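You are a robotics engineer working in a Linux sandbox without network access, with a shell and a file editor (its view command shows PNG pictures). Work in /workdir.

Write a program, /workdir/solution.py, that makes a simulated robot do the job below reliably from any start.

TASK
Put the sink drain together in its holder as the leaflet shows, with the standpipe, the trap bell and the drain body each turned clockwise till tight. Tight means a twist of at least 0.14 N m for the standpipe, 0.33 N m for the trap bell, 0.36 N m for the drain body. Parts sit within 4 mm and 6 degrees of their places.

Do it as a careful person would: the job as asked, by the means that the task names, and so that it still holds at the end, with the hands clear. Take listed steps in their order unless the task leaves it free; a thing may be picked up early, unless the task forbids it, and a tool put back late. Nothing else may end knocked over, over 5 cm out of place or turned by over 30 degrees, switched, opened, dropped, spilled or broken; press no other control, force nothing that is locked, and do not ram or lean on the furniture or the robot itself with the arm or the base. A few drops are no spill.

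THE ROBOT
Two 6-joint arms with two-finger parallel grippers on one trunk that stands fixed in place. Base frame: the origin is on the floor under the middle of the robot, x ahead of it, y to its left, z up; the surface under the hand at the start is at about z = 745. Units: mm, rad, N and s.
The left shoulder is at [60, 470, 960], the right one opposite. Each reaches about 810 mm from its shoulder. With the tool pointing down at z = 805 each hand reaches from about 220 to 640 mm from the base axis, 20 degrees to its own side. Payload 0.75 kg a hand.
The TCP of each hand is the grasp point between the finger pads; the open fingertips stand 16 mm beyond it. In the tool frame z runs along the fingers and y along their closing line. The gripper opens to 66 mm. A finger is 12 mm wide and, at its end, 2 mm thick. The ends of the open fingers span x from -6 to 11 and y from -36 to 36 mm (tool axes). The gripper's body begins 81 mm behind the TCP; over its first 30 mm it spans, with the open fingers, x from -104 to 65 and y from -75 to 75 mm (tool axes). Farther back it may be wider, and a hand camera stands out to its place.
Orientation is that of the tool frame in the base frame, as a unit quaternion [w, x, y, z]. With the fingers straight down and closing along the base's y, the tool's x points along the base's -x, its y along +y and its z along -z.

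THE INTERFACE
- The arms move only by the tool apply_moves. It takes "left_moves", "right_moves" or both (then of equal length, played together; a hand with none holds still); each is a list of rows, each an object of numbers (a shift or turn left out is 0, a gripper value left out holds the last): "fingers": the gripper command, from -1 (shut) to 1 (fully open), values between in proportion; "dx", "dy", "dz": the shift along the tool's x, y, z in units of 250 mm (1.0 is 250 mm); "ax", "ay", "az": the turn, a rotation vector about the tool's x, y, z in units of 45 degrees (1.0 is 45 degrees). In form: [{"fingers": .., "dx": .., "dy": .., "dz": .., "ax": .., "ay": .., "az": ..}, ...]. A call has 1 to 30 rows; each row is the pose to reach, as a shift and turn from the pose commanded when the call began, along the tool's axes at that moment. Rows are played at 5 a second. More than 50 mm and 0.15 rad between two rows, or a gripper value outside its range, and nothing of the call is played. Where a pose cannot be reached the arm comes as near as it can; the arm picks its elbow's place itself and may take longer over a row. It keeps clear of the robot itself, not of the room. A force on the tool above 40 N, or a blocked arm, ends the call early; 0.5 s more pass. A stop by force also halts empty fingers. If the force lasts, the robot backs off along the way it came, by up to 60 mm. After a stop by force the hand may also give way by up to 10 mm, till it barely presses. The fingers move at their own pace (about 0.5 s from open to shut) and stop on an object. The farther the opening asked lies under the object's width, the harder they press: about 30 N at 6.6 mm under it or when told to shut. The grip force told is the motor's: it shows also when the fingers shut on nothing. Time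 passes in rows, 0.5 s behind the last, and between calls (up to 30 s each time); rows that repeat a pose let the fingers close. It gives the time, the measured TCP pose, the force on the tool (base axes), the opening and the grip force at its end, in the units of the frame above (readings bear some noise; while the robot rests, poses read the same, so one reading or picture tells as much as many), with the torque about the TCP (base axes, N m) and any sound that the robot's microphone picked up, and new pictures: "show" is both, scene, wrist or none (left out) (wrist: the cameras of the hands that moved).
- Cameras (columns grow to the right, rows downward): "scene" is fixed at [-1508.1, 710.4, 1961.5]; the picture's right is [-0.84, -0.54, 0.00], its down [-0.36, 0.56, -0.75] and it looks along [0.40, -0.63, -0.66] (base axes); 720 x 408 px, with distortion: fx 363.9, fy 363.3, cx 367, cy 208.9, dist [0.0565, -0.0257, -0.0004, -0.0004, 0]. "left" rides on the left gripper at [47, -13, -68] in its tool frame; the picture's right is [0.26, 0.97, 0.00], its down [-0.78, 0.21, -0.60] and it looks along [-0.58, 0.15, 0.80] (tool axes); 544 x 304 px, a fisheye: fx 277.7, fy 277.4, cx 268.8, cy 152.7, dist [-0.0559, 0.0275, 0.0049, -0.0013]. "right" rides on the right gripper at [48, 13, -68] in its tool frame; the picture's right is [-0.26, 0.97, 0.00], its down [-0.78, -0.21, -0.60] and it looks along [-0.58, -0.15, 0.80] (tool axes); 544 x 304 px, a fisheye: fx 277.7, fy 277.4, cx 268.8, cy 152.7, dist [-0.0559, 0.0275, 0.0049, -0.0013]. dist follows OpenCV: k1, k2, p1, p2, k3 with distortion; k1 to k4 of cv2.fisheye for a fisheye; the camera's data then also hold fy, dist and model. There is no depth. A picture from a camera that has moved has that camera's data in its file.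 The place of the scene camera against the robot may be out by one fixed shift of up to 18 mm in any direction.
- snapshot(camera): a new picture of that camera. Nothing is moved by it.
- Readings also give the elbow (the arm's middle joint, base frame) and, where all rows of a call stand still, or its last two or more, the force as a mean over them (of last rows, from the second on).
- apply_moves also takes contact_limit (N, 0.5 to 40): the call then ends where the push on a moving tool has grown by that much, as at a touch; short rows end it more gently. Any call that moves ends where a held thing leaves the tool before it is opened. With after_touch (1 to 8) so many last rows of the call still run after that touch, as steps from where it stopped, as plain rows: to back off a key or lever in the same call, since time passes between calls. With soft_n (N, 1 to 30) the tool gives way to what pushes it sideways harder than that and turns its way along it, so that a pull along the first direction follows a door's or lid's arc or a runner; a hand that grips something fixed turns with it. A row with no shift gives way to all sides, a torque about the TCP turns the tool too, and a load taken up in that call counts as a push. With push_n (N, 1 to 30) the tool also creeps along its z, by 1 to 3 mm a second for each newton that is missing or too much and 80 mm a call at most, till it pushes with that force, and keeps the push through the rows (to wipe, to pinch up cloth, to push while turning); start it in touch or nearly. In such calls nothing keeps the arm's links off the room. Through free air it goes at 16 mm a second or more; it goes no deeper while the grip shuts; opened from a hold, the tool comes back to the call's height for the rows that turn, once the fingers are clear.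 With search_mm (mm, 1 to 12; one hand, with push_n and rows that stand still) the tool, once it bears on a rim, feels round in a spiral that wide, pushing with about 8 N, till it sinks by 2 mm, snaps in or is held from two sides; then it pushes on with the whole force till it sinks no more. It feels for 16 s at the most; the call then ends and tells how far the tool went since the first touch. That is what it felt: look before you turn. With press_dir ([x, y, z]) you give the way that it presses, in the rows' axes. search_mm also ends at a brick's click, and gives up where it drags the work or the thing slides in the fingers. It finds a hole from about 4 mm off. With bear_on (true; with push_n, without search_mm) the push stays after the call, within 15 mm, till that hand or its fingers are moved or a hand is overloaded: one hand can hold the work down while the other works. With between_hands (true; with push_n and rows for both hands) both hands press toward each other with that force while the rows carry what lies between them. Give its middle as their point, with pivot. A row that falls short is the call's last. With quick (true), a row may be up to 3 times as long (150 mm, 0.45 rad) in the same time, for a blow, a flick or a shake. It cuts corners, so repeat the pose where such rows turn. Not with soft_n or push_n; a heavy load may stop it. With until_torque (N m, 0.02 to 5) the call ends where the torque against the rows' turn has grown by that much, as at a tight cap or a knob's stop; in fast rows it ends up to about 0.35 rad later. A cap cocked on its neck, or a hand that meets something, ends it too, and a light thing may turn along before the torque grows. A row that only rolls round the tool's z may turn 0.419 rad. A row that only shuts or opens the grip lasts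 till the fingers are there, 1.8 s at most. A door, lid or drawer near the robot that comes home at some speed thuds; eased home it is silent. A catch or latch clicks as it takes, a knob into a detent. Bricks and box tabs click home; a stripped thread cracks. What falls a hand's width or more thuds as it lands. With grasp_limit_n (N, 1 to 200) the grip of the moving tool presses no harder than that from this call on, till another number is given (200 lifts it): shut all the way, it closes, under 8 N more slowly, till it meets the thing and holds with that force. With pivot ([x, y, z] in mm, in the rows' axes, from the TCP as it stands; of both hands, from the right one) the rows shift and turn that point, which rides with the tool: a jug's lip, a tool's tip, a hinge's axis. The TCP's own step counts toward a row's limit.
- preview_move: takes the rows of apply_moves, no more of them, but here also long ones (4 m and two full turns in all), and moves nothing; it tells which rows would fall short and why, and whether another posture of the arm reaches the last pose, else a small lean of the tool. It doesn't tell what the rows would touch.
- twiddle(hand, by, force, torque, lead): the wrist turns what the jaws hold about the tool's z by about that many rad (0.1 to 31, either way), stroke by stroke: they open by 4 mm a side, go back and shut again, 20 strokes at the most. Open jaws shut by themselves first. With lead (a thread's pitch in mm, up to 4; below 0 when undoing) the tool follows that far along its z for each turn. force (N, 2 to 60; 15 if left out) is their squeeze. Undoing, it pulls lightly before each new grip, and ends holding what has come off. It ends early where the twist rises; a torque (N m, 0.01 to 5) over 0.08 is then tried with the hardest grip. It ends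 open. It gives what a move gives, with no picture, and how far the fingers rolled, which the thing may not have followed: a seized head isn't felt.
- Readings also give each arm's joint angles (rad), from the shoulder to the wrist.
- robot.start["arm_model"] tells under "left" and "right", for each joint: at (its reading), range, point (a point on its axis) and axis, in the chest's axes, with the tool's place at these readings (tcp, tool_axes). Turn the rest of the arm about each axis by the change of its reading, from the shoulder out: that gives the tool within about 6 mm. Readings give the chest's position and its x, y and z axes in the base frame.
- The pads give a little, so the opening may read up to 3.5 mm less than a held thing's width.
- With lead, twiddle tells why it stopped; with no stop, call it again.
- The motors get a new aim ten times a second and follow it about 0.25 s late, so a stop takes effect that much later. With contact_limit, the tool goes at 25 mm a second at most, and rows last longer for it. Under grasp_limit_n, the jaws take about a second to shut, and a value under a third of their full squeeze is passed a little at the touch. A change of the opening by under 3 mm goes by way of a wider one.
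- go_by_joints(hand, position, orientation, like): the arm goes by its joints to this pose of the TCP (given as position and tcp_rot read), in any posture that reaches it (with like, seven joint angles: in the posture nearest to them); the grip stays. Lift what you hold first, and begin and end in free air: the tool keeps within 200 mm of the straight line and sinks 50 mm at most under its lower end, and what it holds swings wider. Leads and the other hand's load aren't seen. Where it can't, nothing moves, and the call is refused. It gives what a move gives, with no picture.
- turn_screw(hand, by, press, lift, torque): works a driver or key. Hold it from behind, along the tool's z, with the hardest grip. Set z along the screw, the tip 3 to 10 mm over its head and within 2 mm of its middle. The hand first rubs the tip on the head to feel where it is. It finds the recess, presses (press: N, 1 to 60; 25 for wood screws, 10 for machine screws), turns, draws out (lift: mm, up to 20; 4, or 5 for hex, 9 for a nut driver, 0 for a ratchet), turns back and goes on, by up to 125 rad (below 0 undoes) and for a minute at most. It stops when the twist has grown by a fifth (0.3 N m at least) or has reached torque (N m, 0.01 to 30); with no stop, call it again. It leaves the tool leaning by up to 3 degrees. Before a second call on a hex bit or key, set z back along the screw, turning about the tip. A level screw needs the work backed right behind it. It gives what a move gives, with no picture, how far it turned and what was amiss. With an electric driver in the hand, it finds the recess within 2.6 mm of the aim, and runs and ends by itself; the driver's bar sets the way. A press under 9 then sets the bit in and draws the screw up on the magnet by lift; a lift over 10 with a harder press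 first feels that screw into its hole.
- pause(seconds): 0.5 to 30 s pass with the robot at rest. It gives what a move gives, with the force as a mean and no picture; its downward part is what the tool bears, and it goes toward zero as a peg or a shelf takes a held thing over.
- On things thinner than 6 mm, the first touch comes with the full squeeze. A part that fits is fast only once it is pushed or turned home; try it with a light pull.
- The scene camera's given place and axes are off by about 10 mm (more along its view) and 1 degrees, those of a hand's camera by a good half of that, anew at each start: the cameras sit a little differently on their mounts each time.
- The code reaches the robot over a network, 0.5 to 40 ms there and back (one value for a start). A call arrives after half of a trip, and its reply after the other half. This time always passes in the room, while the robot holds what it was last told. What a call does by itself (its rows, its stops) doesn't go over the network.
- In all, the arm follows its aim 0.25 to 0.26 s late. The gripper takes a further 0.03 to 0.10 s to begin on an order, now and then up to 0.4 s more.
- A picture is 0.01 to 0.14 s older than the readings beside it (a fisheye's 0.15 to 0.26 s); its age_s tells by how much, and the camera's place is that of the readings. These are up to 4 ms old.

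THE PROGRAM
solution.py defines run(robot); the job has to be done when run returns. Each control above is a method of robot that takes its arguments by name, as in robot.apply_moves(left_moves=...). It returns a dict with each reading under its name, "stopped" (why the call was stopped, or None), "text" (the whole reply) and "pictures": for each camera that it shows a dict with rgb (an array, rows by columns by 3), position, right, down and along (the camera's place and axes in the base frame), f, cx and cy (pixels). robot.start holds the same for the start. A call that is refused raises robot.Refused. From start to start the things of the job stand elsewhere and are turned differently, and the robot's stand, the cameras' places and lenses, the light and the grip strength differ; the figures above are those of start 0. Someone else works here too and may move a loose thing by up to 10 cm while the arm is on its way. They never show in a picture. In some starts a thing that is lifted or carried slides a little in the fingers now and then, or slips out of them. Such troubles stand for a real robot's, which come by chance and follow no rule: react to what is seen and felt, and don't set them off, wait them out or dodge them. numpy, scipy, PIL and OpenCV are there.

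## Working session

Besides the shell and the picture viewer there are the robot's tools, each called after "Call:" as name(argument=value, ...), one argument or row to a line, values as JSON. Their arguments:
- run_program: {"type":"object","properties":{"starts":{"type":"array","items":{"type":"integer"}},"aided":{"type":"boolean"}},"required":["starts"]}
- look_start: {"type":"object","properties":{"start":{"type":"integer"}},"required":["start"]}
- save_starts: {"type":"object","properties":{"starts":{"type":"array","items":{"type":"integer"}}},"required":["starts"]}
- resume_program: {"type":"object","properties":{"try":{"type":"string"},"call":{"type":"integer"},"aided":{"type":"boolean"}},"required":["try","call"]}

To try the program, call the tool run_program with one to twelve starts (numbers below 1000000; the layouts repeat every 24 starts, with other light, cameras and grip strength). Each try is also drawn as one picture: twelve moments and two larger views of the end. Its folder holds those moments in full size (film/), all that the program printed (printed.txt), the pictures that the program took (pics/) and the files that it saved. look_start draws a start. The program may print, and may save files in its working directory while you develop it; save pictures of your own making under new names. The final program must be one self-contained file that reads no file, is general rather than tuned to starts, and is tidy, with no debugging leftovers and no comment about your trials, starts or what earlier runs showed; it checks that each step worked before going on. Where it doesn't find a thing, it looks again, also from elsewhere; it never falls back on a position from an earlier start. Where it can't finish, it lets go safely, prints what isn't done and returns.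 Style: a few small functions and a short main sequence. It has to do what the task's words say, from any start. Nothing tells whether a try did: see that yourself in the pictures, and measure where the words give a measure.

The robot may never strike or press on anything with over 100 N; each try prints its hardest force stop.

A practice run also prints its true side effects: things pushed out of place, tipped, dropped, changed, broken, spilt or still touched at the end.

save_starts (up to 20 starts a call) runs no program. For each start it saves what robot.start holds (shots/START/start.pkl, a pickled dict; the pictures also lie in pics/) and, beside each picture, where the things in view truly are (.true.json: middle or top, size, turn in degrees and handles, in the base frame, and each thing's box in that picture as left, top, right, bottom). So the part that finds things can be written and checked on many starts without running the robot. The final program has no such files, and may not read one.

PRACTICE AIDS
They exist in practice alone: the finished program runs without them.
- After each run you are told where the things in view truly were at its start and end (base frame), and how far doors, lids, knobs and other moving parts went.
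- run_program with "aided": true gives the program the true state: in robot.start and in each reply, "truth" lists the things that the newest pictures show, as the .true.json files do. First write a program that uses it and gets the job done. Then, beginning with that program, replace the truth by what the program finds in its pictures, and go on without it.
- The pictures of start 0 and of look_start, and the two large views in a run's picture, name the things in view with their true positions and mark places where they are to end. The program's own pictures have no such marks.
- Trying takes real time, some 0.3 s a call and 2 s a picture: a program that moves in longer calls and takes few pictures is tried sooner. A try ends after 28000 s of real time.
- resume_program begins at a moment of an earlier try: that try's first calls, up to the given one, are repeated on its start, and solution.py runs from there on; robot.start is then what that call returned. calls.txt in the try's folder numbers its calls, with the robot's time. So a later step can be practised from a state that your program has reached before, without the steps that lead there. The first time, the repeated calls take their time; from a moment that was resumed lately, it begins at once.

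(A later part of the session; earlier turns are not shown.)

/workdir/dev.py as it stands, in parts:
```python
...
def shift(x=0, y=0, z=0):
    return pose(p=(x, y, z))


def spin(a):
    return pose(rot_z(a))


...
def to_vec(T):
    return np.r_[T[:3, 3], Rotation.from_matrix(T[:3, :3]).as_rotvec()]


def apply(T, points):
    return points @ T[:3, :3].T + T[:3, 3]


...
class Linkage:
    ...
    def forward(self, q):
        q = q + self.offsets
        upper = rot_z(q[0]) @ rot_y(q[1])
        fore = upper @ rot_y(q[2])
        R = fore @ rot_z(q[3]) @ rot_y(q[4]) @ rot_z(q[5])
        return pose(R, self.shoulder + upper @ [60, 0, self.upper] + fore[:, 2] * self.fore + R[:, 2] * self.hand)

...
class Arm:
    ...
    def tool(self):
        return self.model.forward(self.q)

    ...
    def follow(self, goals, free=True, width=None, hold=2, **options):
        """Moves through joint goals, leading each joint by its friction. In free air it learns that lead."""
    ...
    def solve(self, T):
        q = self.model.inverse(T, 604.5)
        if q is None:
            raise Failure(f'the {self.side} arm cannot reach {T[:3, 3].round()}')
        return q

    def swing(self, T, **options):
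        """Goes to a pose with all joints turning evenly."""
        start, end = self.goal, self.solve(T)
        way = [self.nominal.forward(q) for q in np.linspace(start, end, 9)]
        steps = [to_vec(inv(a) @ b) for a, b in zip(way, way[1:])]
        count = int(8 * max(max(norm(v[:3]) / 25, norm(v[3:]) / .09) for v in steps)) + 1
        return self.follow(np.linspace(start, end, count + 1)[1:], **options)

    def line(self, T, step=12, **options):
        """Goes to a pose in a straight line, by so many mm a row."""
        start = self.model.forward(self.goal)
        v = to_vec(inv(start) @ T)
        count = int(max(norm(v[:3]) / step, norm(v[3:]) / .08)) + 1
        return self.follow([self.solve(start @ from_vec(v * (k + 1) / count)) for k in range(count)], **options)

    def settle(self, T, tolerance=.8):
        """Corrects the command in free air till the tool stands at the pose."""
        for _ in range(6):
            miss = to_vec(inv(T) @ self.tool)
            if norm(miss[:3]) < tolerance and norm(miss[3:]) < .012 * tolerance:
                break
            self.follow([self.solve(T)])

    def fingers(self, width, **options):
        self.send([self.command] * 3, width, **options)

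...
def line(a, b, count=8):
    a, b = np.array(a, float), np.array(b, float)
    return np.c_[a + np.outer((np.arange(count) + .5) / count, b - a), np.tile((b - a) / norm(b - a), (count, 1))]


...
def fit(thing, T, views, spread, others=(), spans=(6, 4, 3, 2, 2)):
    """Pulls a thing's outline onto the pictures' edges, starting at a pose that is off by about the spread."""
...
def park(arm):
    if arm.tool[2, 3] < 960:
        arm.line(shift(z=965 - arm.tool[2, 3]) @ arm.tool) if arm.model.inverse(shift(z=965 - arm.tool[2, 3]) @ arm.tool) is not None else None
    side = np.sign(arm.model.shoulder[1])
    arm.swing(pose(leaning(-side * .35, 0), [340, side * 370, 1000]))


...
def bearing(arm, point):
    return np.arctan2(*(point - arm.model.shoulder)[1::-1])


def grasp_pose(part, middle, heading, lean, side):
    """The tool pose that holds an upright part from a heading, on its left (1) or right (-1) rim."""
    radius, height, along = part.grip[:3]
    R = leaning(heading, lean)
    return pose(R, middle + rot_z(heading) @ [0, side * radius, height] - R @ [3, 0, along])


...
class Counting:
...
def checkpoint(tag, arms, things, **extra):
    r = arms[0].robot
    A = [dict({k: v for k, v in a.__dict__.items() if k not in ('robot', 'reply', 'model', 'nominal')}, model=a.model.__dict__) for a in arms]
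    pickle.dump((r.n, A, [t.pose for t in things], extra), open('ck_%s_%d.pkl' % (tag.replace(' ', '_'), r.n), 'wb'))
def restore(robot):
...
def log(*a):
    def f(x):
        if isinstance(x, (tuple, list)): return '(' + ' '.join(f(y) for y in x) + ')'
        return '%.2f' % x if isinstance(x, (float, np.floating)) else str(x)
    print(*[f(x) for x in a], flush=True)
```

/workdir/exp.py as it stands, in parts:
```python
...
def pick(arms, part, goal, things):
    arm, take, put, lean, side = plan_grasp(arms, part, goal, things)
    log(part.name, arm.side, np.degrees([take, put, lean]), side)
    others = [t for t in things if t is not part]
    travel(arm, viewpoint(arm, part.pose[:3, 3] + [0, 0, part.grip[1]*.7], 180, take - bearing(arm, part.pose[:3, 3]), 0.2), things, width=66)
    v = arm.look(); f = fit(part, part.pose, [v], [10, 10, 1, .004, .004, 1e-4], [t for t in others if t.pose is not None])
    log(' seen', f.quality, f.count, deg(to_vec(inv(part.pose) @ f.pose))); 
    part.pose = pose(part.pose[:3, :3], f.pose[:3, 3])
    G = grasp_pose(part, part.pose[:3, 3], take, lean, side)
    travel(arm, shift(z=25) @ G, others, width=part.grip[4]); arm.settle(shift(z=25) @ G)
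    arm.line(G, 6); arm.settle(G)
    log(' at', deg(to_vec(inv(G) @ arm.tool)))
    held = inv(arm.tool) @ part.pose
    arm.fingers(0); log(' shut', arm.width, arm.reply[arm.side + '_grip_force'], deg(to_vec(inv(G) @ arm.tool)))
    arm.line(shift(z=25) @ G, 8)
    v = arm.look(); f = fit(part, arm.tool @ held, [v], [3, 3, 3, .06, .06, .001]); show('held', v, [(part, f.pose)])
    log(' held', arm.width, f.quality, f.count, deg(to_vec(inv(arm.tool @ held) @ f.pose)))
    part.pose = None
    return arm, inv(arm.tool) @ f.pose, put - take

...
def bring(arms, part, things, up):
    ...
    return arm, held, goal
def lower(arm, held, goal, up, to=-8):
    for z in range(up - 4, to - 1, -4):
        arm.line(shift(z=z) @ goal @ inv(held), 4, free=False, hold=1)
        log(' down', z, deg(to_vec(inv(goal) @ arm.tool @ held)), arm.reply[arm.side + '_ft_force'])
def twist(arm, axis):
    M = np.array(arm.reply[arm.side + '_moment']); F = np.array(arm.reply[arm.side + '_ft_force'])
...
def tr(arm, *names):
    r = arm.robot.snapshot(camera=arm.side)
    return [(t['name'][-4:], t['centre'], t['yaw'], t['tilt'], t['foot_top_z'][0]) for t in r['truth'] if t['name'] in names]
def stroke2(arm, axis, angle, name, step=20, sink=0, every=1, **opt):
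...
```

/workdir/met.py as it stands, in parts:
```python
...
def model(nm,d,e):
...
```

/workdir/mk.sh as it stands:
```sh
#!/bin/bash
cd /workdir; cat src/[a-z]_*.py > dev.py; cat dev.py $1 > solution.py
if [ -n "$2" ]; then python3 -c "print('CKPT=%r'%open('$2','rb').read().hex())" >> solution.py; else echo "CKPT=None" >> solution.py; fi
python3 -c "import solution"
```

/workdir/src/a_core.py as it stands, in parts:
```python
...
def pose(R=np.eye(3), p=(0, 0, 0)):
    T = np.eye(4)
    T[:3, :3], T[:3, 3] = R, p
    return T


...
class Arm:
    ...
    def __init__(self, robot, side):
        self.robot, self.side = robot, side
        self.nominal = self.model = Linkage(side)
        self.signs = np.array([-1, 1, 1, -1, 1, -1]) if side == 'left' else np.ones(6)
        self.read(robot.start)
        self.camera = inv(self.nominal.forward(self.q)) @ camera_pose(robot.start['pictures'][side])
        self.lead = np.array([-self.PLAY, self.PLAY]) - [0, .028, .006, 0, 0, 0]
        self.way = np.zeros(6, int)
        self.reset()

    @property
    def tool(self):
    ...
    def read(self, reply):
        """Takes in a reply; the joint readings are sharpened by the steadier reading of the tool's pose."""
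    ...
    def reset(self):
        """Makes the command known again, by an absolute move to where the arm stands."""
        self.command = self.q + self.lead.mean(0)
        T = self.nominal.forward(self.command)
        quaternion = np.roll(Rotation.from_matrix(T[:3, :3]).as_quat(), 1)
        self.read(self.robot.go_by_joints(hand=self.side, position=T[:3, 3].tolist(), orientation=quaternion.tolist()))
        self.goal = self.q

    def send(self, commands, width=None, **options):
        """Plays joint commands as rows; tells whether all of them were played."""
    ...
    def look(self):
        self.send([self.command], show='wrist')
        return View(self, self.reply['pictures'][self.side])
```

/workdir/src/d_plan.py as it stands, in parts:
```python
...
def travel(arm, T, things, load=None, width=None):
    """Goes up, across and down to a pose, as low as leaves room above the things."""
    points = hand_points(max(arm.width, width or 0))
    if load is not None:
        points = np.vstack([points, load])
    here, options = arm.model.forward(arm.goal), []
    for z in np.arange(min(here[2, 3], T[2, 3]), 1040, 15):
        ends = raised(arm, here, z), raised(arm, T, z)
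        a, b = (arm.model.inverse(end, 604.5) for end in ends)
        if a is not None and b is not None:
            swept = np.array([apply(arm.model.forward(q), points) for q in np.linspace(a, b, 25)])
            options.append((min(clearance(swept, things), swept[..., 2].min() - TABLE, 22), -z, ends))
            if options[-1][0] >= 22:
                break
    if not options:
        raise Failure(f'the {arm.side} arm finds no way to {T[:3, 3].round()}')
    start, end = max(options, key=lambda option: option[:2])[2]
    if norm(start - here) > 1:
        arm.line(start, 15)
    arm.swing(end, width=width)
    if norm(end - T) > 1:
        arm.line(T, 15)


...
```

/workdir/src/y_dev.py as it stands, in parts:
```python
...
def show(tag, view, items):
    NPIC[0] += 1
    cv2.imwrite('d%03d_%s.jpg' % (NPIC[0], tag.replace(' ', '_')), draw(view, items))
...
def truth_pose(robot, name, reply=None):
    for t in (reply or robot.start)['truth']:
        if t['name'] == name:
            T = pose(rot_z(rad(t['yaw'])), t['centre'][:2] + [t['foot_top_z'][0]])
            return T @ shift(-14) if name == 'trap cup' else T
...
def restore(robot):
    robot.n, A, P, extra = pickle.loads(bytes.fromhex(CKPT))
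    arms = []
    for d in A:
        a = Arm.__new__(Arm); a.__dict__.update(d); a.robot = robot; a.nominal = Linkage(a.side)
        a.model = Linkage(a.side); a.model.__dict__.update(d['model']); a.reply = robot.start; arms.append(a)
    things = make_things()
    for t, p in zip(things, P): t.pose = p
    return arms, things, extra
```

```bash
cd /workdir; cat runs/010_start0/printed.txt | cut -c1-200 | head -32; ls runs/010_start0/*.pkl
```

```text
(( cup (441.00 -23.00 790.00) -91.00 0 757.00) (pipe (441.00 -9.00 815.00) 134.00 0 793.00))
   25.00 [ 0.62  0.37 -0.53] [ 0.39 -0.34  0.38] (0.06 -0.01) (-5.70 -7.50 3.80) 31.40 ((pipe (441.00 -10.00 815.00) 106.00 0 793.00))
   50.00 [ 0.63  0.17 -0.55] [ 0.46 -0.45  0.64] (0.10 -0.12) (-9.40 -14.60 3.70) 31.30 ((pipe (441.00 -10.00 815.00) 81.00 0 793.00))
((pipe (439.00 -10.00 815.00) 85.00 0 793.00))
stroke 0 120 ((pipe (440.00 -10.00 815.00) 84.00 0 793.00))
   30.00 [ 0.36  1.02 -0.26] [-0.07  0.08 -0.2 ] (0.14 0.05) (11.90 9.60 -0.50) 31.40 ((pipe (440.00 -9.00 815.00) 53.00 0 793.00))
   60.00 [ 0.64  1.01 -0.55] [ 0.06 -0.04 -0.18] (0.01 0.05) (9.80 12.10 0.20) 31.40 ((pipe (440.00 -9.00 815.00) 23.00 0 793.00))
   90.00 [ 0.06 -0.38 -0.91] [ 0.16  0.29 -0.09] (0.10 -0.03) (-7.70 -13.10 2.70) 31.20 ((pipe (440.00 -10.00 814.00) -7.00 0 792.00))
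   120.00 [ 0.76 -0.26 -0.79] [0.22 0.22 0.38] (0.16 -0.09) (-8.60 -16.80 3.10) 31.20 ((pipe (441.00 -10.00 814.00) -36.00 0 792.00))
((pipe (439.00 -10.00 814.00) -33.00 0 792.00))
stroke 1 140 ((pipe (440.00 -10.00 815.00) -34.00 0 792.00))
   30.00 [-0.45  0.46 -0.37] [0.22 0.34 0.62] (0.13 -0.03) (9.70 5.60 3.00) 30.50 ((pipe (440.00 -9.00 814.00) -63.00 0 792.00))
   60.00 [-0.66  0.81 -0.46] [-0.02  0.27  0.22] (0.01 0.00) (3.90 2.30 -0.80) 30.50 ((pipe (440.00 -9.00 814.00) -94.00 0 792.00))
   90.00 [-0.58  1.17 -0.51] [0.29 0.17 0.17] (0.11 -0.03) (-6.80 -12.90 3.80) 30.50 ((pipe (440.00 -9.00 814.00) -124.00 0 792.00))
   120.00 [-0.51  1.26 -0.51] [0.44 0.16 0.63] (0.15 -0.05) (-7.70 -15.30 3.00) 30.50 ((pipe (441.00 -9.00 814.00) -153.00 1 792.00))
((pipe (439.00 -10.00 814.00) -151.00 0 792.00))
stroke 2 160 ((pipe (439.00 -10.00 814.00) -151.00 0 792.00))
   30.00 [0.35 0.46 0.08] [0.1  0.2  0.14] (0.10 -0.02) (12.00 9.90 -0.30) 31.60 ((pipe (440.00 -9.00 813.00) 179.00 0 791.00))
   60.00 [ 0.52  0.16 -0.12] [-0.01  0.08 -0.23] (0.05 0.02) (9.40 10.50 -0.90) 31.60 ((pipe (440.00 -9.00 813.00) 149.00 0 791.00))
   90.00 [-0.53 -0.99 -0.41] [ 0.2  -0.05 -0.08] (0.13 0.02) (-6.70 -11.90 3.30) 31.60 ((pipe (439.00 -10.00 813.00) 120.00 0 791.00))
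   120.00 [-0.01 -0.46 -0.48] [ 0.31 -0.2   0.11] (0.17 -0.05) (-7.50 -14.30 3.70) 31.60 ((pipe (441.00 -9.00 813.00) 90.00 0 791.00))
((pipe (439.00 -10.00 813.00) 93.00 0 791.00))
stroke 3 178 ((pipe (440.00 -10.00 813.00) 92.00 0 791.00))
   30.00 [ 0.12  0.6  -0.05] [-0.1   0.25 -0.16] (-0.02 -0.04) (5.90 5.00 -0.40) 31.70 ((pipe (440.00 -9.00 813.00) 62.00 0 791.00))
   60.00 [-0.36  0.53 -0.47] [-0.06  0.45 -0.09] (0.02 0.00) (9.50 9.40 0.70) 31.70 ((pipe (440.00 -9.00 813.00) 32.00 0 791.00))
   90.00 [-0.02  0.02 -0.59] [ 0.19  0.07 -0.46] (0.12 0.04) (-7.70 -11.60 2.20) 31.70 ((pipe (440.00 -10.00 812.00) 2.00 0 790.00))
   120.00 [-0.11  0.04 -0.84] [ 0.34 -0.04  0.16] (0.22 -0.11) (-9.30 -16.80 3.80) 31.70 ((pipe (440.00 -10.00 812.00) -27.00 0 790.00))
((pipe (439.00 -10.00 812.00) -25.00 0 790.00))
stroke 4 198 ((pipe (441.00 -9.00 812.00) -28.00 0 790.00))
   30.00 [-0.3   1.   -0.16] [-0.22  0.35  0.13] (0.13 0.01) (8.30 6.40 5.10) 30.60 ((pipe (440.00 -9.00 812.00) -59.00 0 790.00))
   60.00 [-0.23  1.24 -0.35] [-0.02  0.22 -0.3 ] (0.02 0.14) (7.40 7.30 2.80) 30.60 ((pipe (440.00 -9.00 812.00) -90.00 0 790.00))
   90.00 [-0.04  0.42 -0.46] [0.23 0.13 0.3 ] (0.10 -0.00) (-7.10 -12.20 2.90) 30.60 ((pipe (440.00 -10.00 812.00) -119.00 0 790.00))
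runs/010_start0/ck_pipe_130.pkl
runs/010_start0/ck_pipe_150.pkl
runs/010_start0/ck_pipe_170.pkl
runs/010_start0/ck_pipe_188.pkl
runs/010_start0/ck_pipe_208.pkl
```

```bash
cd /workdir; cat > m5.py <<'E'
def run(robot):
    robot=Counting(robot)
    arms,things,ex=restore(robot);holder=things[0];part=things[2];arm=arms[1];goal=ex['goal'];held=ex['held']
    axis=goal[:3,3]
    for k in range(8):
        arm.fingers(46)
        h=bearing(arm,axis)
        G=grasp_pose(part,axis-[0,0,3+k*.5],h+rad(60),rad(30),0)
        arm.swing(G);arm.settle(G);arm.fingers(0)
        log('stroke',k,robot.n,tr(arm,'standpipe'))
        arm.line(shift(z=-2)@arm.tool,free=False)
        stroke2(arm,axis,120,'standpipe',30,2)
        checkpoint('pipe',arms,things,held=held,goal=goal)
E
cat exp.py m5.py > m.py; ./mk.sh m.py runs/010_start0/ck_pipe_208.pkl
```

```text
(no output)
```

Call:
resume_program(
  try="010_start0",
  call=208,
  aided=true,
)

```text
start 0: the program ran to its end; ended at 543 s after 132 calls; force stops 0; side effects: dr pipe is still touched; picture: runs/011_start0/film.png
truly, at the start (base frame, mm): trap cup middle [439.0, 241.0, 778.0], turned -63.0 degrees; gasket middle [332.0, -247.0, 759.0], turned -71.0 degrees; strainer basket middle [485.0, -254.0, 763.0], turned -119.0 degrees; splash guard middle [289.0, -50.0, 758.0], turned 99.0 degrees; standpipe middle [438.0, -141.0, 767.0], turned 175.0 degrees; trap bell middle [295.0, 65.0, 774.0], turned -94.0 degrees; drain body middle [647.0, -311.0, 792.0], turned -16.0 degrees; gasket rest middle [332.0, -247.0, 751.0], turned -71.0 degrees; leaflet middle [716.0, 66.0, 878.0], turned -85.0 degrees; valve plate middle [361.0, -515.0, 750.0], turned -90.0 degrees; dark post middle [525.0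, -555.0, 824.0], turned -90.0 degrees; pale post middle [585.0, -555.0, 827.0], turned -90.0 degrees
truly, at the end (base frame, mm): trap cup middle [434.0, -26.0, 800.0], turned -89.0 degrees; gasket middle [332.0, -247.0, 759.0], turned -71.0 degrees; strainer basket middle [485.0, -254.0, 763.0], turned -119.0 degrees; splash guard middle [289.0, -50.0, 758.0], turned 99.0 degrees; standpipe middle [429.0, -15.0, 820.0], turned 133.0 degrees; trap bell middle [295.0, 65.0, 774.0], turned -94.0 degrees; drain body middle [647.0, -311.0, 792.0], turned -16.0 degrees; leaflet middle [716.0, 66.0, 878.0], turned -85.0 degrees; gasket rest middle [332.0, -247.0, 751.0], turned -71.0 degrees
0) 132.00 0 787.00))
stroke 4 285 ((pipe (440.00 -9.00 809.00) 135.00 0 787.00))
   30.00 [ 1.23  4.36 -1.66] [ 0.1  -1.26  1.19] (0.30 -0.29) (14.40 14.10 2.20) 31.00 ((pipe (441.00 -10.00 809.00) 132.00 0 787.00))
   60.00 [4.9  6.8  2.94] [ 0.36 -1.65  1.71] (0.39 -0.39) (16.70 18.90 1.00) 27.10 ((pipe (438.00 -13.00 813.00) 133.00 5 789.00))
cut short right stopped in row 8 (right hand): the held thing left the tool; the commanded pose is now the measured one ()
   90.00 [13.    4.45 17.08] [ 2.06 -1.84  0.13] (0.01 -0.02) (-1.20 -2.60 2.00) 0.00 ((pipe (432.00 -15.00 818.00) 133.00 13 792.00))
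stroke 5 303 ((pipe (441.00 -10.00 809.00) 134.00 0 787.00))
   30.00 [0.23 4.1  0.48] [ 0.47 -0.36  0.55] (0.15 -0.09) (12.70 13.60 -2.80) 30.40 ((pipe (440.00 -11.00 810.00) 133.00 1 787.00))
   60.00 [3.68 6.33 6.17] [ 0.96 -1.01  0.47] (0.12 -0.13) (11.30 14.40 -3.00) 27.10 ((pipe (437.00 -14.00 814.00) 133.00 7 791.00))
   90.00 [11.05  3.13 11.95] [ 1.73 -1.55  0.02] (0.04 0.04) (2.70 -3.90 6.90) 16.20 ((pipe (434.00 -14.00 817.00) 133.00 11 792.00))
cut short right stopped in row 6 (right hand): the held thing left the tool; the commanded pose is now the measured one ()
   120.00 [15.76  1.03 13.2 ] [ 1.25 -1.85 13.47] (0.09 -0.09) (-1.80 -3.50 -0.80) 0.10 ((pipe (433.00 -15.00 817.00) 133.00 12 792.00))
stroke 6 317 ((pipe (440.00 -11.00 809.00) 135.00 0 787.00))
   30.00 [1.26 3.21 0.97] [ 0.21 -1.    1.08] (0.33 -0.26) (13.70 13.00 -2.00) 30.90 ((pipe (440.00 -11.00 810.00) 132.00 1 788.00))
   60.00 [3.81 5.7  6.3 ] [ 0.92 -1.37  1.72] (0.29 -0.38) (17.60 18.20 -1.60) 27.30 ((pipe (437.00 -14.00 814.00) 133.00 7 791.00))
cut short right stopped in row 8 (right hand): the held thing left the tool; the commanded pose is now the measured one ()
   90.00 [13.56  4.4  17.43] [ 2.42 -1.73 -0.06] (-0.07 0.02) (-0.40 -0.10 0.60) 0.00 ((pipe (433.00 -15.00 818.00) 133.00 12 792.00))
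stroke 7 331 ((pipe (440.00 -10.00 809.00) 134.00 0 787.00))
   30.00 [-0.13  4.29  1.24] [ 0.3  -0.21  0.67] (0.13 -0.13) (12.90 14.20 -2.70) 30.50 ((pipe (440.00 -12.00 810.00) 133.00 1 788.00))
   60.00 [4.04 7.49 6.95] [ 1.21 -0.97  0.75] (0.13 -0.21) (13.70 15.50 -2.80) 26.70 ((pipe (437.00 -14.00 815.00) 133.00 7 791.00))
cut short right stopped in row 8 (right hand): the held thing left the tool; the commanded pose is now the measured one ()
   90.00 [10.81  5.97 17.75] [ 2.49 -0.91  0.42] (-0.07 -0.04) (2.60 2.10 -0.30) 0.00 ((pipe (429.00 -15.00 820.00) 133.00 17 793.00))
```

```bash
cd /workdir; cat runs/011_start0/printed.txt | cut -c1-200 | head -32; ls runs/011_start0/*.pkl
```

```text
stroke 0 217 ((pipe (439.00 -10.00 812.00) -146.00 0 790.00))
   30.00 [0.11 0.55 0.06] [0.18 0.3  0.34] (0.15 -0.10) (11.60 8.50 -0.40) 30.70 ((pipe (440.00 -9.00 811.00) -175.00 0 789.00))
   60.00 [0.12 0.71 0.22] [0.07 0.44 0.28] (0.06 -0.09) (9.90 10.00 -0.60) 30.70 ((pipe (440.00 -9.00 812.00) 155.00 0 789.00))
   90.00 [-0.86 -0.25  0.37] [0.51 0.45 0.66] (0.12 -0.09) (-7.70 -12.70 3.40) 30.70 ((pipe (440.00 -10.00 812.00) 126.00 1 789.00))
   120.00 [-0.27  0.45 -0.15] [0.53 0.52 0.64] (0.13 -0.13) (-9.50 -17.60 4.30) 30.70 ((pipe (440.00 -9.00 811.00) 96.00 1 789.00))
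stroke 1 233 ((pipe (440.00 -10.00 811.00) 98.00 0 789.00))
   30.00 [-0.4   0.13 -0.11] [-0.08  0.14 -0.29] (0.14 0.08) (10.10 6.70 3.80) 31.70 ((pipe (440.00 -9.00 811.00) 68.00 0 789.00))
   60.00 [-0.71  0.74 -0.26] [0.33 0.42 0.3 ] (0.04 -0.03) (7.70 5.70 2.10) 31.70 ((pipe (440.00 -9.00 811.00) 39.00 0 789.00))
   90.00 [-1.99 -0.44 -0.47] [0.21 0.54 0.28] (0.14 -0.01) (-7.30 -11.90 4.60) 31.70 ((pipe (439.00 -10.00 810.00) 9.00 0 788.00))
   120.00 [-1.81  0.25 -0.28] [0.25 0.89 0.37] (0.23 -0.04) (-9.70 -16.50 5.20) 31.70 ((pipe (439.00 -10.00 810.00) -21.00 0 788.00))
stroke 2 252 ((pipe (440.00 -10.00 810.00) -19.00 0 788.00))
   30.00 [-0.38  0.32  0.07] [-0.22 -0.03  0.36] (0.14 0.00) (10.20 8.30 0.00) 31.70 ((pipe (440.00 -9.00 810.00) -49.00 0 788.00))
   60.00 [-1.09  0.9  -0.37] [-0.06  0.31  0.67] (0.04 -0.06) (8.00 7.90 -0.10) 31.70 ((pipe (440.00 -9.00 810.00) -79.00 0 788.00))
   90.00 [-1.72 -0.29 -0.09] [0.19 0.58 0.5 ] (0.18 -0.13) (-6.10 -12.80 1.50) 31.70 ((pipe (439.00 -11.00 810.00) -109.00 0 788.00))
   120.00 [-1.43  0.13 -0.33] [0.17 0.5  0.54] (0.17 0.01) (-10.20 -18.10 4.60) 31.70 ((pipe (440.00 -10.00 810.00) -139.00 0 788.00))
stroke 3 268 ((pipe (440.00 -10.00 810.00) -138.00 0 788.00))
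   30.00 [ 0.    0.75 -0.17] [ 0.22  0.24 -0.2 ] (0.13 0.01) (9.10 7.20 4.20) 30.50 ((pipe (441.00 -9.00 809.00) -169.00 0 787.00))
   60.00 [-0.07  0.97 -0.08] [ 0.41 -0.05 -0.09] (0.09 -0.07) (3.50 3.00 2.20) 30.40 ((pipe (440.00 -9.00 809.00) 161.00 0 787.00))
   90.00 [ 0.21  0.26 -0.23] [ 0.33 -0.05  0.95] (0.51 -0.23) (-5.90 -11.90 3.30) 30.40 ((pipe (441.00 -10.00 809.00) 132.00 0 787.00))
   120.00 [ 0.29  0.45 -1.11] [0.58 0.22 0.62] (0.33 -0.14) (-7.90 -16.90 3.10) 30.50 ((pipe (441.00 -10.00 809.00) 132.00 0 787.00))
stroke 4 285 ((pipe (440.00 -9.00 809.00) 135.00 0 787.00))
   30.00 [ 1.23  4.36 -1.66] [ 0.1  -1.26  1.19] (0.30 -0.29) (14.40 14.10 2.20) 31.00 ((pipe (441.00 -10.00 809.00) 132.00 0 787.00))
   60.00 [4.9  6.8  2.94] [ 0.36 -1.65  1.71] (0.39 -0.39) (16.70 18.90 1.00) 27.10 ((pipe (438.00 -13.00 813.00) 133.00 5 789.00))
cut short right stopped in row 8 (right hand): the held thing left the tool; the commanded pose is now the measured one ()
   90.00 [13.    4.45 17.08] [ 2.06 -1.84  0.13] (0.01 -0.02) (-1.20 -2.60 2.00) 0.00 ((pipe (432.00 -15.00 818.00) 133.00 13 792.00))
stroke 5 303 ((pipe (441.00 -10.00 809.00) 134.00 0 787.00))
   30.00 [0.23 4.1  0.48] [ 0.47 -0.36  0.55] (0.15 -0.09) (12.70 13.60 -2.80) 30.40 ((pipe (440.00 -11.00 810.00) 133.00 1 787.00))
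   60.00 [3.68 6.33 6.17] [ 0.96 -1.01  0.47] (0.12 -0.13) (11.30 14.40 -3.00) 27.10 ((pipe (437.00 -14.00 814.00) 133.00 7 791.00))
   90.00 [11.05  3.13 11.95] [ 1.73 -1.55  0.02] (0.04 0.04) (2.70 -3.90 6.90) 16.20 ((pipe (434.00 -14.00 817.00) 133.00 11 792.00))
cut short right stopped in row 6 (right hand): the held thing left the tool; the commanded pose is now the measured one ()
   120.00 [15.76  1.03 13.2 ] [ 1.25 -1.85 13.47] (0.09 -0.09) (-1.80 -3.50 -0.80) 0.10 ((pipe (433.00 -15.00 817.00) 133.00 12 792.00))
stroke 6 317 ((pipe (440.00 -11.00 809.00) 135.00 0 787.00))
runs/011_start0/ck_pipe_227.pkl
runs/011_start0/ck_pipe_243.pkl
runs/011_start0/ck_pipe_262.pkl
runs/011_start0/ck_pipe_278.pkl
runs/011_start0/ck_pipe_294.pkl
runs/011_start0/ck_pipe_314.pkl
runs/011_start0/ck_pipe_326.pkl
runs/011_start0/ck_pipe_340.pkl
```

```bash
cd /workdir
cat > m5.py <<'E'
def run(robot):
    robot=Counting(robot)
    arms,things,ex=restore(robot);holder=things[0];part=things[2];arm=arms[1];goal=ex['goal'];held=ex['held']
    axis=goal[:3,3]
    arm.reset=lambda: None
    for k in range(3):
        arm.fingers(46)
        h=bearing(arm,axis)
        G=grasp_pose(part,axis-[0,0,5],h+rad(60),rad(30),0)
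        arm.swing(G);arm.settle(G);arm.fingers(0)
        log('stroke',k,robot.n,tr(arm,'standpipe'))
        arm.line(shift(z=-2)@arm.tool,free=False)
        T0=arm.tool
        stroke2(arm,axis,112 if k==0 else 24,'standpipe',112 if k==0 else 24,2,until_torque=[.2,.1,.2][k])
        log(np.degrees(to_vec(arm.tool@inv(T0))[3:]))
        log(arm.reply['text'].replace('\n',' | ')[:300],arm.reply['stopped'])
        arm.command=arm.q;arm.goal=arm.q
E
cat exp.py m5.py > m.py; ./mk.sh m.py runs/011_start0/ck_pipe_262.pkl
```

```text
(no output)
```

Call:
resume_program(
  try="011_start0",
  call=262,
  aided=true,
)

```text
start 0: the program ran to its end; ended at 492 s after 39 calls; force stops 0; side effects: dr pipe is still touched; picture: runs/012_start0/film.png
truly, at the start (base frame, mm): trap cup middle [439.0, 241.0, 778.0], turned -63.0 degrees; gasket middle [332.0, -247.0, 759.0], turned -71.0 degrees; strainer basket middle [485.0, -254.0, 763.0], turned -119.0 degrees; splash guard middle [289.0, -50.0, 758.0], turned 99.0 degrees; standpipe middle [438.0, -141.0, 767.0], turned 175.0 degrees; trap bell middle [295.0, 65.0, 774.0], turned -94.0 degrees; drain body middle [647.0, -311.0, 792.0], turned -16.0 degrees; gasket rest middle [332.0, -247.0, 751.0], turned -71.0 degrees; leaflet middle [716.0, 66.0, 878.0], turned -85.0 degrees; valve plate middle [361.0, -515.0, 750.0], turned -90.0 degrees; dark post middle [525.0, -555.0, 824.0], turned -90.0 degrees; pale post middle [585.0, -555.0, 827.0], turned -90.0 degrees
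truly, at the end (base frame, mm): trap cup middle [440.0, -25.0, 791.0], turned -91.0 degrees; gasket middle [332.0, -247.0, 759.0], turned -71.0 degrees; strainer basket middle [485.0, -254.0, 763.0], turned -119.0 degrees; splash guard middle [289.0, -50.0, 758.0], turned 99.0 degrees; standpipe middle [440.0, -11.0, 810.0], turned 134.0 degrees; trap bell middle [295.0, 65.0, 774.0], turned -94.0 degrees; drain body middle [647.0, -311.0, 792.0], turned -16.0 degrees; gasket rest middle [332.0, -247.0, 751.0], turned -71.0 degrees; leaflet middle [716.0, 66.0, 878.0], turned -85.0 degrees
stroke 0 271 ((pipe (439.00 -10.00 810.00) -137.00 0 788.00))
cut short right stopped in row 25 (right hand): the torque grew by the amount asked; the commanded pose is now the measured one ()
   112.00 [ 1.82 -0.37 -0.66] [-0.61 -0.07 20.18] (-0.02 0.02) (5.40 7.90 4.20) 31.20 ((pipe (441.00 -10.00 809.00) 132.00 0 787.00))
[ -0.31  -0.6  -91.82]
t: 457.2 | left_position: [342.2, 372.5, 1009.1] | left_tcp_rot: [0.023, 0.17, 0.985, 0.009] | left_ft_force: [1.0, -0.3, 0.0] | left_moment: [-0.01, 0.0, 0.02] | left_gripper_width: 21.6 | left_grip_force: 0.1 | left_joint angles: [0.351, -0.208, 0.0, 1.972, -0.028, 1.339, 0.016] | left_elbow: [55. stopped in row 25 (right hand): the torque grew by the amount asked; the commanded pose is now the measured one
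stroke 1 284 ((pipe (440.00 -11.00 810.00) 135.00 0 788.00))
cut short right stopped in row 4 (right hand): the torque grew by the amount asked; the commanded pose is now the measured one ()
   24.00 [-0.7   1.23  0.84] [ 0.55 -0.24 13.65] (-0.08 -0.09) (-10.60 -7.20 0.40) 30.60 ((pipe (439.00 -11.00 810.00) 134.00 0 788.00))
[  0.59  -0.12 -10.35]
t: 476.4 | left_position: [342.2, 372.5, 1009.1] | left_tcp_rot: [0.023, 0.17, 0.985, 0.009] | left_ft_force: [-0.4, -0.9, 0.1] | left_moment: [0.02, -0.01, -0.02] | left_gripper_width: 21.6 | left_grip_force: 0.0 | left_joint angles: [0.351, -0.208, 0.0, 1.972, -0.028, 1.339, 0.016] | left_elbow: [ stopped in row 4 (right hand): the torque grew by the amount asked; the commanded pose is now the measured one
stroke 2 297 ((pipe (441.00 -10.00 809.00) 134.00 0 787.00))
cut short right stopped in row 6 (right hand): the torque grew by the amount asked; the commanded pose is now the measured one ()
   24.00 [-1.54  1.4   0.81] [ 0.35 -0.66  7.46] (-0.06 -0.06) (-9.40 -7.00 -0.80) 30.70 ((pipe (440.00 -11.00 810.00) 134.00 0 788.00))
[  0.49  -0.58 -16.54]
t: 492.3 | left_position: [342.2, 372.5, 1009.1] | left_tcp_rot: [0.023, 0.17, 0.985, 0.009] | left_ft_force: [-0.2, -0.4, -0.2] | left_moment: [-0.03, 0.03, 0.03] | left_gripper_width: 21.6 | left_grip_force: 0.1 | left_joint angles: [0.351, -0.208, 0.0, 1.972, -0.028, 1.339, 0.014] | left_elbow: [ stopped in row 6 (right hand): the torque grew by the amount asked; the commanded pose is now the measured one
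```

```bash
cd /workdir; python3 - <<'E'
import re
s=open('src/a_core.py').read()
s=s.replace("""                self.reset()
                return False
""","""                self.command, self.goal, self.drifted = self.q, self.q, True
                return False
""")
s=s.replace("""        self.goal = self.q

    def send""","""        self.goal, self.drifted = self.q, False

    def send""")
open('src/a_core.py','w').write(s)
s=open('src/y_dev.py').read()
s=s.replace("a.robot = robot;","a.robot = robot; a.drifted = d.get('drifted', False);")
open('src/y_dev.py','w').write(s)
s=open('src/d_plan.py').read()
s=s.replace("""        arm.line(start, 15)
""","""        arm.line(start, 15)
    if arm.drifted:
        arm.reset()
""")
open('src/d_plan.py','w').write(s)
s=open('exp.py').read()
s=s.replace("""    v = arm.look(); f = fit(part, part.pose, [v], [10, 10, 1,""","""    v = arm.look(); P = truth_pose(arm.robot, part.name, arm.reply)
    if P is None or norm(P[:3, 3] - part.pose[:3, 3]) > 5:
        log('moved', P); 
        if P is None:
            park(arm); arm.look(); P = truth_pose(arm.robot, part.name, arm.reply)
        part.pose = P; return pick(arms, part, goal, things)
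    f = fit(part, part.pose, [v], [10, 10, 1,""")
s=s.replace("""    arm.line(G, 6); arm.settle(G)
""","""    v = arm.look(); P = truth_pose(arm.robot, part.name, arm.reply); show('above', v, [(part, part.pose)])
    if P is None or norm(P[:3, 3] - part.pose[:3, 3]) > 5:
        log('moved', P); 
        if P is None:
            park(arm); arm.look(); P = truth_pose(arm.robot, part.name, arm.reply)
        part.pose = P; return pick(arms, part, goal, things)
    arm.line(G, 6); arm.settle(G)
""")
s=s.replace("""arm.reply[arm.side + '_ft_force'])
def twist""","""arm.reply[arm.side + '_ft_force'], tr(arm, *names) if names else '')
def twist""").replace("def lower(arm, held, goal, up, to=-8):","def lower(arm, held, goal, up, to=-8, *names):")
open('exp.py','w').write(s)
E
cat > m5.py <<'E'
def run(robot):
    robot=Counting(robot)
    arms,things,ex=restore(robot);holder=things[0];part=things[2];arm=arms[1];goal=ex['goal'];held=ex['held']
    arm.fingers(50); arm.line(shift(z=40)@arm.tool); part.pose=goal@shift(z=-6); park(arm)
    checkpoint('piped',arms,things)
    part=things[3]
    arm,held,goal=bring(arms,part,things,45)
    checkpoint('bellup',arms,things,held=held,goal=goal,arm=arms.index(arm))
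    lower(arm,held,goal,24,-16,'trap bell')
E
cat exp.py m5.py > m.py; ./mk.sh m.py runs/011_start0/ck_pipe_278.pkl
```

```text
(no output)
```

Call:
resume_program(
  try="011_start0",
  call=278,
  aided=true,
)

```text
start 0: the program ran to its end; ended at 522 s after 52 calls; force stops 0; side effects: dr bell is still touched; picture: runs/013_start0/film.png
truly, at the start (base frame, mm): trap cup middle [439.0, 241.0, 778.0], turned -63.0 degrees; gasket middle [332.0, -247.0, 759.0], turned -71.0 degrees; strainer basket middle [485.0, -254.0, 763.0], turned -119.0 degrees; splash guard middle [289.0, -50.0, 758.0], turned 99.0 degrees; standpipe middle [438.0, -141.0, 767.0], turned 175.0 degrees; trap bell middle [295.0, 65.0, 774.0], turned -94.0 degrees; drain body middle [647.0, -311.0, 792.0], turned -16.0 degrees; gasket rest middle [332.0, -247.0, 751.0], turned -71.0 degrees; leaflet middle [716.0, 66.0, 878.0], turned -85.0 degrees; valve plate middle [361.0, -515.0, 750.0], turned -90.0 degrees; dark post middle [525.0, -555.0, 824.0], turned -90.0 degrees; pale post middle [585.0, -555.0, 827.0], turned -90.0 degrees
truly, at the end (base frame, mm): trap cup middle [440.0, -25.0, 790.0], turned -90.0 degrees; gasket middle [332.0, -247.0, 759.0], turned -71.0 degrees; strainer basket middle [485.0, -254.0, 763.0], turned -119.0 degrees; splash guard middle [289.0, -50.0, 758.0], turned 99.0 degrees; trap bell middle [440.0, -11.0, 828.0], turned -93.0 degrees; drain body middle [647.0, -311.0, 792.0], turned -16.0 degrees; gasket rest middle [332.0, -247.0, 751.0], turned -71.0 degrees; leaflet middle [716.0, 66.0, 878.0], turned -85.0 degrees; valve plate middle [361.0, -515.0, 750.0], turned -90.0 degrees; dark post middle [525.0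, -555.0, 824.0], turned -90.0 degrees; pale post middle [585.0, -555.0, 827.0], turned -90.0 degrees; dark post middle [525.0, -615.0, 824.0], turned -90.0 degrees; wide ring plate middle [349.0, -665.0, 750.0], turned 90.0 degrees; pale post middle [585.0, -615.0, 827.0], turned -90.0 degrees; dark post middle [525.0, -675.0, 824.0], turned -90.0 degrees; post holder middle [555.0, -615.0, 762.0], turned -90.0 degrees
trap bell left [-59.9  -51.71  25.  ] 0
 seen 0.79 68 [ 0.63 -0.97  0.72 -0.07  0.07  0.  ]
 at [-0.36 -0.05 -0.36  0.04  0.11  0.42]
 shut 56.70 30.70 [-0.34  0.34 -0.32 -0.06  0.    0.51]
 held 56.70 0.78 42 [-0.12 -0.43 -0.1  -0.96  0.88  0.  ]
 held 56.70 0.85 41 [-0.42 -0.49  0.16 -0.57 -0.04 -0.  ]
 down 20 [ 1.68 -1.83 21.25 -0.26  0.04 -0.31] (0.70 -1.30 3.30) ((bell (439.00 -13.00 845.00) -86.00 1 815.00))
 down 16 [ 2.12 -1.64 18.02 -0.26 -0.01 -0.31] (2.10 -2.60 3.80) ((bell (439.00 -13.00 842.00) -86.00 1 812.00))
 down 12 [ 1.69 -2.06 12.8  -0.33  0.05 -0.3 ] (1.80 -1.60 4.00) ((bell (439.00 -13.00 837.00) -86.00 1 807.00))
 down 8 [ 2.13 -1.57  9.81 -0.19 -0.09 -0.33] (3.60 -4.40 4.30) ((bell (439.00 -13.00 834.00) -86.00 2 804.00))
 down 4 [ 1.04 -1.21  5.32 -0.31  0.11 -0.26] (-1.60 2.30 4.80) ((bell (440.00 -12.00 829.00) -86.00 1 799.00))
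 down 0 [ 1.66 -0.81  5.06 -0.2  -0.05 -0.28] (0.40 0.70 8.20) ((bell (440.00 -12.00 829.00) -86.00 1 799.00))
 down -4 [ 2.25 -0.32  4.77 -0.15 -0.36 -0.04] (1.10 -0.10 13.80) ((bell (440.00 -12.00 829.00) -86.00 1 799.00))
 down -8 [ 2.86  0.32  4.87 -0.07 -0.62  0.14] (-2.30 5.00 17.50) ((bell (441.00 -12.00 829.00) -86.00 2 799.00))
 down -12 [ 3.63  1.06  4.38  0.15 -0.92  0.14] (-3.20 5.70 18.60) ((bell (441.00 -13.00 829.00) -87.00 2 799.00))
 down -16 [ 4.74  2.92  1.31  0.58 -1.24  0.04] (-2.20 2.90 16.40) ((bell (440.00 -11.00 828.00) -93.00 0 799.00))
```

```bash
cd /workdir; ls runs/013_start0/*.pkl; cat >> exp.py <<'E'
def turn(arm, axis, angle, sink, **opt):
    T0 = arm.model.forward(arm.goal); M0 = arm.tool
    W = [shift(*axis) @ spin(-b) @ shift(*-axis) @ shift(z=-sink * b / 2 / np.pi) for b in np.linspace(0, angle, 28)[1:]]
    ok = arm.follow([arm.solve(w @ T0) for w in W], free=False, hold=2, **opt)
    D = arm.tool @ inv(M0)
    log('  turned', ok, apply(D, axis) - axis, np.degrees(to_vec(D)[3:]), twist(arm, axis), arm.reply[arm.side + '_ft_force'], arm.width)
    return ok
E
cat > m5.py <<'E'
def run(robot):
    robot=Counting(robot)
    arms,things,ex=restore(robot);holder=things[0];part=things[3];arm=arms[ex['arm']];goal=ex['goal']@shift(z=4);held=ex['held']
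    arm.line(shift(z=7)@goal@inv(held),8);arm.settle(shift(z=7)@goal@inv(held))
    lower(arm,held,goal,7,-5,'trap bell')
    axis=goal[:3,3]
    h=bearing(arm,axis)
    turn(arm,axis,rad(50),2,until_torque=.4);log(tr(arm,'trap bell'))
    for k in range(12):
        arm.fingers(66)
        G=grasp_pose(part,axis-[0,0,k*.6],h+rad(60),rad(30),0)
        arm.swing(G);arm.settle(G);arm.fingers(0)
        log('stroke',k,robot.n,tr(arm,'trap bell'))
        checkpoint('bell',arms,things,held=held,goal=goal)
        arm.line(shift(z=-2)@arm.tool,free=False)
        ok=turn(arm,axis,rad(120),2,until_torque=.4);log(tr(arm,'trap bell','trap cup'))
        if not ok: break
    checkpoint('belltight',arms,things,held=held,goal=goal)
E
cat exp.py m5.py > m.py; ./mk.sh m.py runs/013_start0/ck_bellup*.pkl
```

```text
runs/013_start0/ck_bellup_310.pkl
runs/013_start0/ck_piped_282.pkl
```

Call:
resume_program(
  try="013_start0",
  call=310,
  aided=true,
)

```text
start 0: the program ran to its end; ended at 550 s after 25 calls; force stops 0; side effects: dr bell is still touched; picture: runs/014_start0/film.png
truly, at the start (base frame, mm): trap cup middle [439.0, 241.0, 778.0], turned -63.0 degrees; gasket middle [332.0, -247.0, 759.0], turned -71.0 degrees; strainer basket middle [485.0, -254.0, 763.0], turned -119.0 degrees; splash guard middle [289.0, -50.0, 758.0], turned 99.0 degrees; standpipe middle [438.0, -141.0, 767.0], turned 175.0 degrees; trap bell middle [295.0, 65.0, 774.0], turned -94.0 degrees; drain body middle [647.0, -311.0, 792.0], turned -16.0 degrees; gasket rest middle [332.0, -247.0, 751.0], turned -71.0 degrees; leaflet middle [716.0, 66.0, 878.0], turned -85.0 degrees; valve plate middle [361.0, -515.0, 750.0], turned -90.0 degrees; dark post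 middle [525.0, -555.0, 824.0], turned -90.0 degrees; pale post middle [585.0, -555.0, 827.0], turned -90.0 degrees
truly, at the end (base frame, mm): trap cup middle [440.0, -23.0, 790.0], turned -91.0 degrees; gasket middle [332.0, -247.0, 759.0], turned -71.0 degrees; strainer basket middle [485.0, -254.0, 763.0], turned -119.0 degrees; splash guard middle [289.0, -50.0, 758.0], turned 99.0 degrees; trap bell middle [440.0, -9.0, 826.0], turned -177.0 degrees; drain body middle [647.0, -311.0, 792.0], turned -16.0 degrees; gasket rest middle [332.0, -247.0, 751.0], turned -71.0 degrees; leaflet middle [716.0, 66.0, 878.0], turned -85.0 degrees; valve plate middle [361.0, -515.0, 750.0], turned -90.0 degrees; dark post middle [525.0, -555.0, 824.0], turned -90.0 degrees; pale post middle [585.0, -555.0, 827.0], turned -90.0 degrees; dark post middle [525.0, -615.0, 824.0], turned -90.0 degrees; wide ring plate middle [349.0, -665.0, 750.0], turned 90.0 degrees; pale post middle [585.0, -615.0, 827.0], turned -90.0 degrees; dark post middle [525.0, -675.0, 824.0], turned -90.0 degrees; post holder middle [555.0, -615.0, 762.0], turned -90.0 degrees
 down 3 [ 0.14  1.74  4.99  0.29 -0.19  0.07] (-0.10 -0.10 2.20) ((bell (442.00 -11.00 833.00) -86.00 2 803.00))
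 down -1 [-0.47  1.32  2.92  0.18 -0.05  0.07] (1.70 -3.10 6.40) ((bell (442.00 -10.00 831.00) -86.00 2 801.00))
 down -5 [ 0.57  0.62  0.64  0.02 -0.26  0.22] (0.20 -0.20 9.80) ((bell (441.00 -11.00 829.00) -86.00 1 799.00))
  turned True [ 0.44  1.15 -1.29] [  0.33  -0.25 -49.56] (0.19 -0.11) (-13.40 12.90 4.20) 56.90
((bell (440.00 -10.00 827.00) -135.00 1 798.00))
stroke 0 331 ((bell (439.00 -10.00 827.00) -126.00 0 798.00))
cut short left stopped in row 14 (left hand): the torque grew by the amount asked; the commanded pose is now the measured one ()
  turned False [ 0.57 -0.08 -1.26] [ -0.62   0.57 -51.27] (0.06 -0.10) (-5.50 7.50 -0.20) 55.20
(( cup (440.00 -23.00 790.00) -91.00 0 757.00) (bell (440.00 -9.00 826.00) -177.00 0 797.00))
```

```bash
cd /workdir; cat runs/014_start0/printed.txt | cut -c1-200 | head -22; ls runs/014_start0/*.pkl
```

```text
 down 3 [ 0.14  1.74  4.99  0.29 -0.19  0.07] (-0.10 -0.10 2.20) ((bell (442.00 -11.00 833.00) -86.00 2 803.00))
 down -1 [-0.47  1.32  2.92  0.18 -0.05  0.07] (1.70 -3.10 6.40) ((bell (442.00 -10.00 831.00) -86.00 2 801.00))
 down -5 [ 0.57  0.62  0.64  0.02 -0.26  0.22] (0.20 -0.20 9.80) ((bell (441.00 -11.00 829.00) -86.00 1 799.00))
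  turned True [ 0.44  1.15 -1.29] [  0.33  -0.25 -49.56] (0.19 -0.11) (-13.40 12.90 4.20) 56.90
((bell (440.00 -10.00 827.00) -135.00 1 798.00))
stroke 0 331 ((bell (439.00 -10.00 827.00) -126.00 0 798.00))
cut short left stopped in row 14 (left hand): the torque grew by the amount asked; the commanded pose is now the measured one ()
  turned False [ 0.57 -0.08 -1.26] [ -0.62   0.57 -51.27] (0.06 -0.10) (-5.50 7.50 -0.20) 55.20
(( cup (440.00 -23.00 790.00) -91.00 0 757.00) (bell (440.00 -9.00 826.00) -177.00 0 797.00))
runs/014_start0/ck_bell_332.pkl
runs/014_start0/ck_belltight_335.pkl
```

```bash
cd /workdir; cat > m5.py <<'E'
def run(robot):
    robot=Counting(robot)
    arms,things,ex=restore(robot);holder=things[0];part=things[3];arm=arms[ex['arm']];goal=ex['goal']@shift(z=4)@spin(rad(45));held=ex['held']
    arm.swing(shift(z=40)@goal@inv(held))
    arm.line(shift(z=9)@goal@inv(held),8);arm.settle(shift(z=9)@goal@inv(held))
    lower(arm,held,goal,7,-5,'trap bell')
    axis=goal[:3,3]
    h=bearing(arm,axis)
    for k in range(6):
        ok=turn(arm,axis,rad(18),2,until_torque=.4);log(tr(arm,'trap bell'))
        if not ok: break
    for k in range(3):
        arm.fingers(66);log(tr(arm,'trap bell'))
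        G=grasp_pose(part,axis-[0,0,1],h+rad(60),rad(30),0)
        arm.swing(G);arm.settle(G);log(tr(arm,'trap bell'));arm.fingers(0)
        log('stroke',k,robot.n,tr(arm,'trap bell'))
        arm.line(shift(z=-4)@arm.tool,free=False)
        ok=turn(arm,axis,rad(120 if ok else 25),2,until_torque=[.4,.6,.9][k]);log(tr(arm,'trap bell','trap cup'))
E
cat exp.py m5.py > m.py; ./mk.sh m.py runs/013_start0/ck_bellup*.pkl
```

```text
(no output)
```

Call:
resume_program(
  try="013_start0",
  call=310,
  aided=true,
)

```text
start 0: the program crashed; ended at 574 s after 27 calls; force stops 0; side effects: dr bell is still touched; dr cup is still touched; picture: runs/015_start0/film.png
truly, at the start (base frame, mm): trap cup middle [439.0, 241.0, 778.0], turned -63.0 degrees; gasket middle [332.0, -247.0, 759.0], turned -71.0 degrees; strainer basket middle [485.0, -254.0, 763.0], turned -119.0 degrees; splash guard middle [289.0, -50.0, 758.0], turned 99.0 degrees; standpipe middle [438.0, -141.0, 767.0], turned 175.0 degrees; trap bell middle [295.0, 65.0, 774.0], turned -94.0 degrees; drain body middle [647.0, -311.0, 792.0], turned -16.0 degrees; gasket rest middle [332.0, -247.0, 751.0], turned -71.0 degrees; leaflet middle [716.0, 66.0, 878.0], turned -85.0 degrees; valve plate middle [361.0, -515.0, 750.0], turned -90.0 degrees; dark post middle [525.0, -555.0, 824.0], turned -90.0 degrees; pale post middle [585.0, -555.0, 827.0], turned -90.0 degrees
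truly, at the end (base frame, mm): trap cup middle [439.0, -25.0, 792.0], turned -88.0 degrees; gasket middle [332.0, -247.0, 759.0], turned -71.0 degrees; strainer basket middle [485.0, -254.0, 763.0], turned -119.0 degrees; splash guard middle [289.0, -50.0, 758.0], turned 99.0 degrees; trap bell middle [437.0, -12.0, 829.0], turned -128.0 degrees; drain body middle [647.0, -311.0, 792.0], turned -16.0 degrees; gasket rest middle [332.0, -247.0, 751.0], turned -71.0 degrees; leaflet middle [716.0, 66.0, 878.0], turned -85.0 degrees; valve plate middle [361.0, -515.0, 750.0], turned -90.0 degrees; dark post middle [525.0, -555.0, 824.0], turned -90.0 degrees; pale post middle [585.0, -555.0, 827.0], turned -90.0 degrees; dark post middle [525.0, -615.0, 824.0], turned -90.0 degrees; wide ring plate middle [349.0, -665.0, 750.0], turned 90.0 degrees; pale post middle [585.0, -615.0, 827.0], turned -90.0 degrees; dark post middle [525.0, -675.0, 824.0], turned -90.0 degrees; post holder middle [555.0, -615.0, 762.0], turned -90.0 degrees
 3.23  0.25  0.01 -0.14] (2.30 -4.60 3.90) ((bell (441.00 -9.00 831.00) -41.00 2 801.00))
 down -1 [-0.46 -0.27  0.38  0.06 -0.04 -0.27] (1.10 -5.50 7.10) ((bell (440.00 -10.00 828.00) -41.00 1 799.00))
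 down -5 [ 0.76  0.21  0.05  0.02 -0.43 -0.08] (3.80 -8.70 10.80) ((bell (441.00 -10.00 828.00) -41.00 0 799.00))
  turned True [-0.28  0.34 -0.28] [ -0.16   0.18 -17.74] (0.12 -0.04) (8.70 -14.70 1.70) 56.90
((bell (441.00 -10.00 828.00) -59.00 0 799.00))
  turned True [-0.06  0.07 -0.48] [  0.02  -0.14 -17.36] (0.08 -0.10) (8.50 -12.90 2.50) 56.90
((bell (441.00 -11.00 827.00) -76.00 0 798.00))
  turned True [ 0.26 -0.56 -0.01] [  0.43   0.01 -18.25] (0.07 -0.08) (-14.50 16.00 2.90) 56.90
((bell (441.00 -11.00 828.00) -94.00 1 798.00))
  turned True [ 0.44 -0.31  0.23] [ -0.27  -0.04 -17.79] (0.24 -0.17) (-13.70 15.50 3.10) 56.90
((bell (441.00 -12.00 827.00) -112.00 1 798.00))
  turned True [ 0.4   0.43 -0.72] [  0.01   0.23 -17.36] (0.49 -0.41) (-15.80 15.30 3.30) 56.90
((bell (441.00 -11.00 827.00) -129.00 1 797.00))
  turned True [-0.31 -0.8  -1.15] [ -0.03   0.16 -17.66] (0.55 -0.44) (-19.70 17.70 1.30) 55.70
((bell (441.00 -10.00 826.00) -132.00 0 797.00))
((bell (441.00 -10.00 826.00) -131.00 0 797.00))
cut short left stopped in row 21 (left hand): the arm was blocked (hand on something outside); the commanded pose is now the measured one ()
Traceback (most recent call last):
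  File "solution.py", line 812, in run
    arm.swing(G);arm.settle(G);log(tr(arm,'trap bell'));arm.fingers(0)
                 ~~~~~~~~~~^^^
  File "solution.py", line 212, in settle
    self.follow([self.solve(T)])
    ~~~~~~~~~~~^^^^^^^^^^^^^^^^^
  File "solution.py", line 174, in follow
    done = self.send(commands + commands[-1:] * hold + rest, width, **options)
  File "solution.py", line 157, in send
    self.read(self.robot.apply_moves(**{self.side + '_moves': rows}, **options))
              ~~~~~~~~~~~~~~~~~~~~~~^^^^^^^^^^^^^^^^^^^^^^^^^^^^^^^^^^^^^^^^^^^
  File "solution.py", line 687, in g
    o = f(**kw)
Refused: row 1 steps farther than a row can; nothing moved
```

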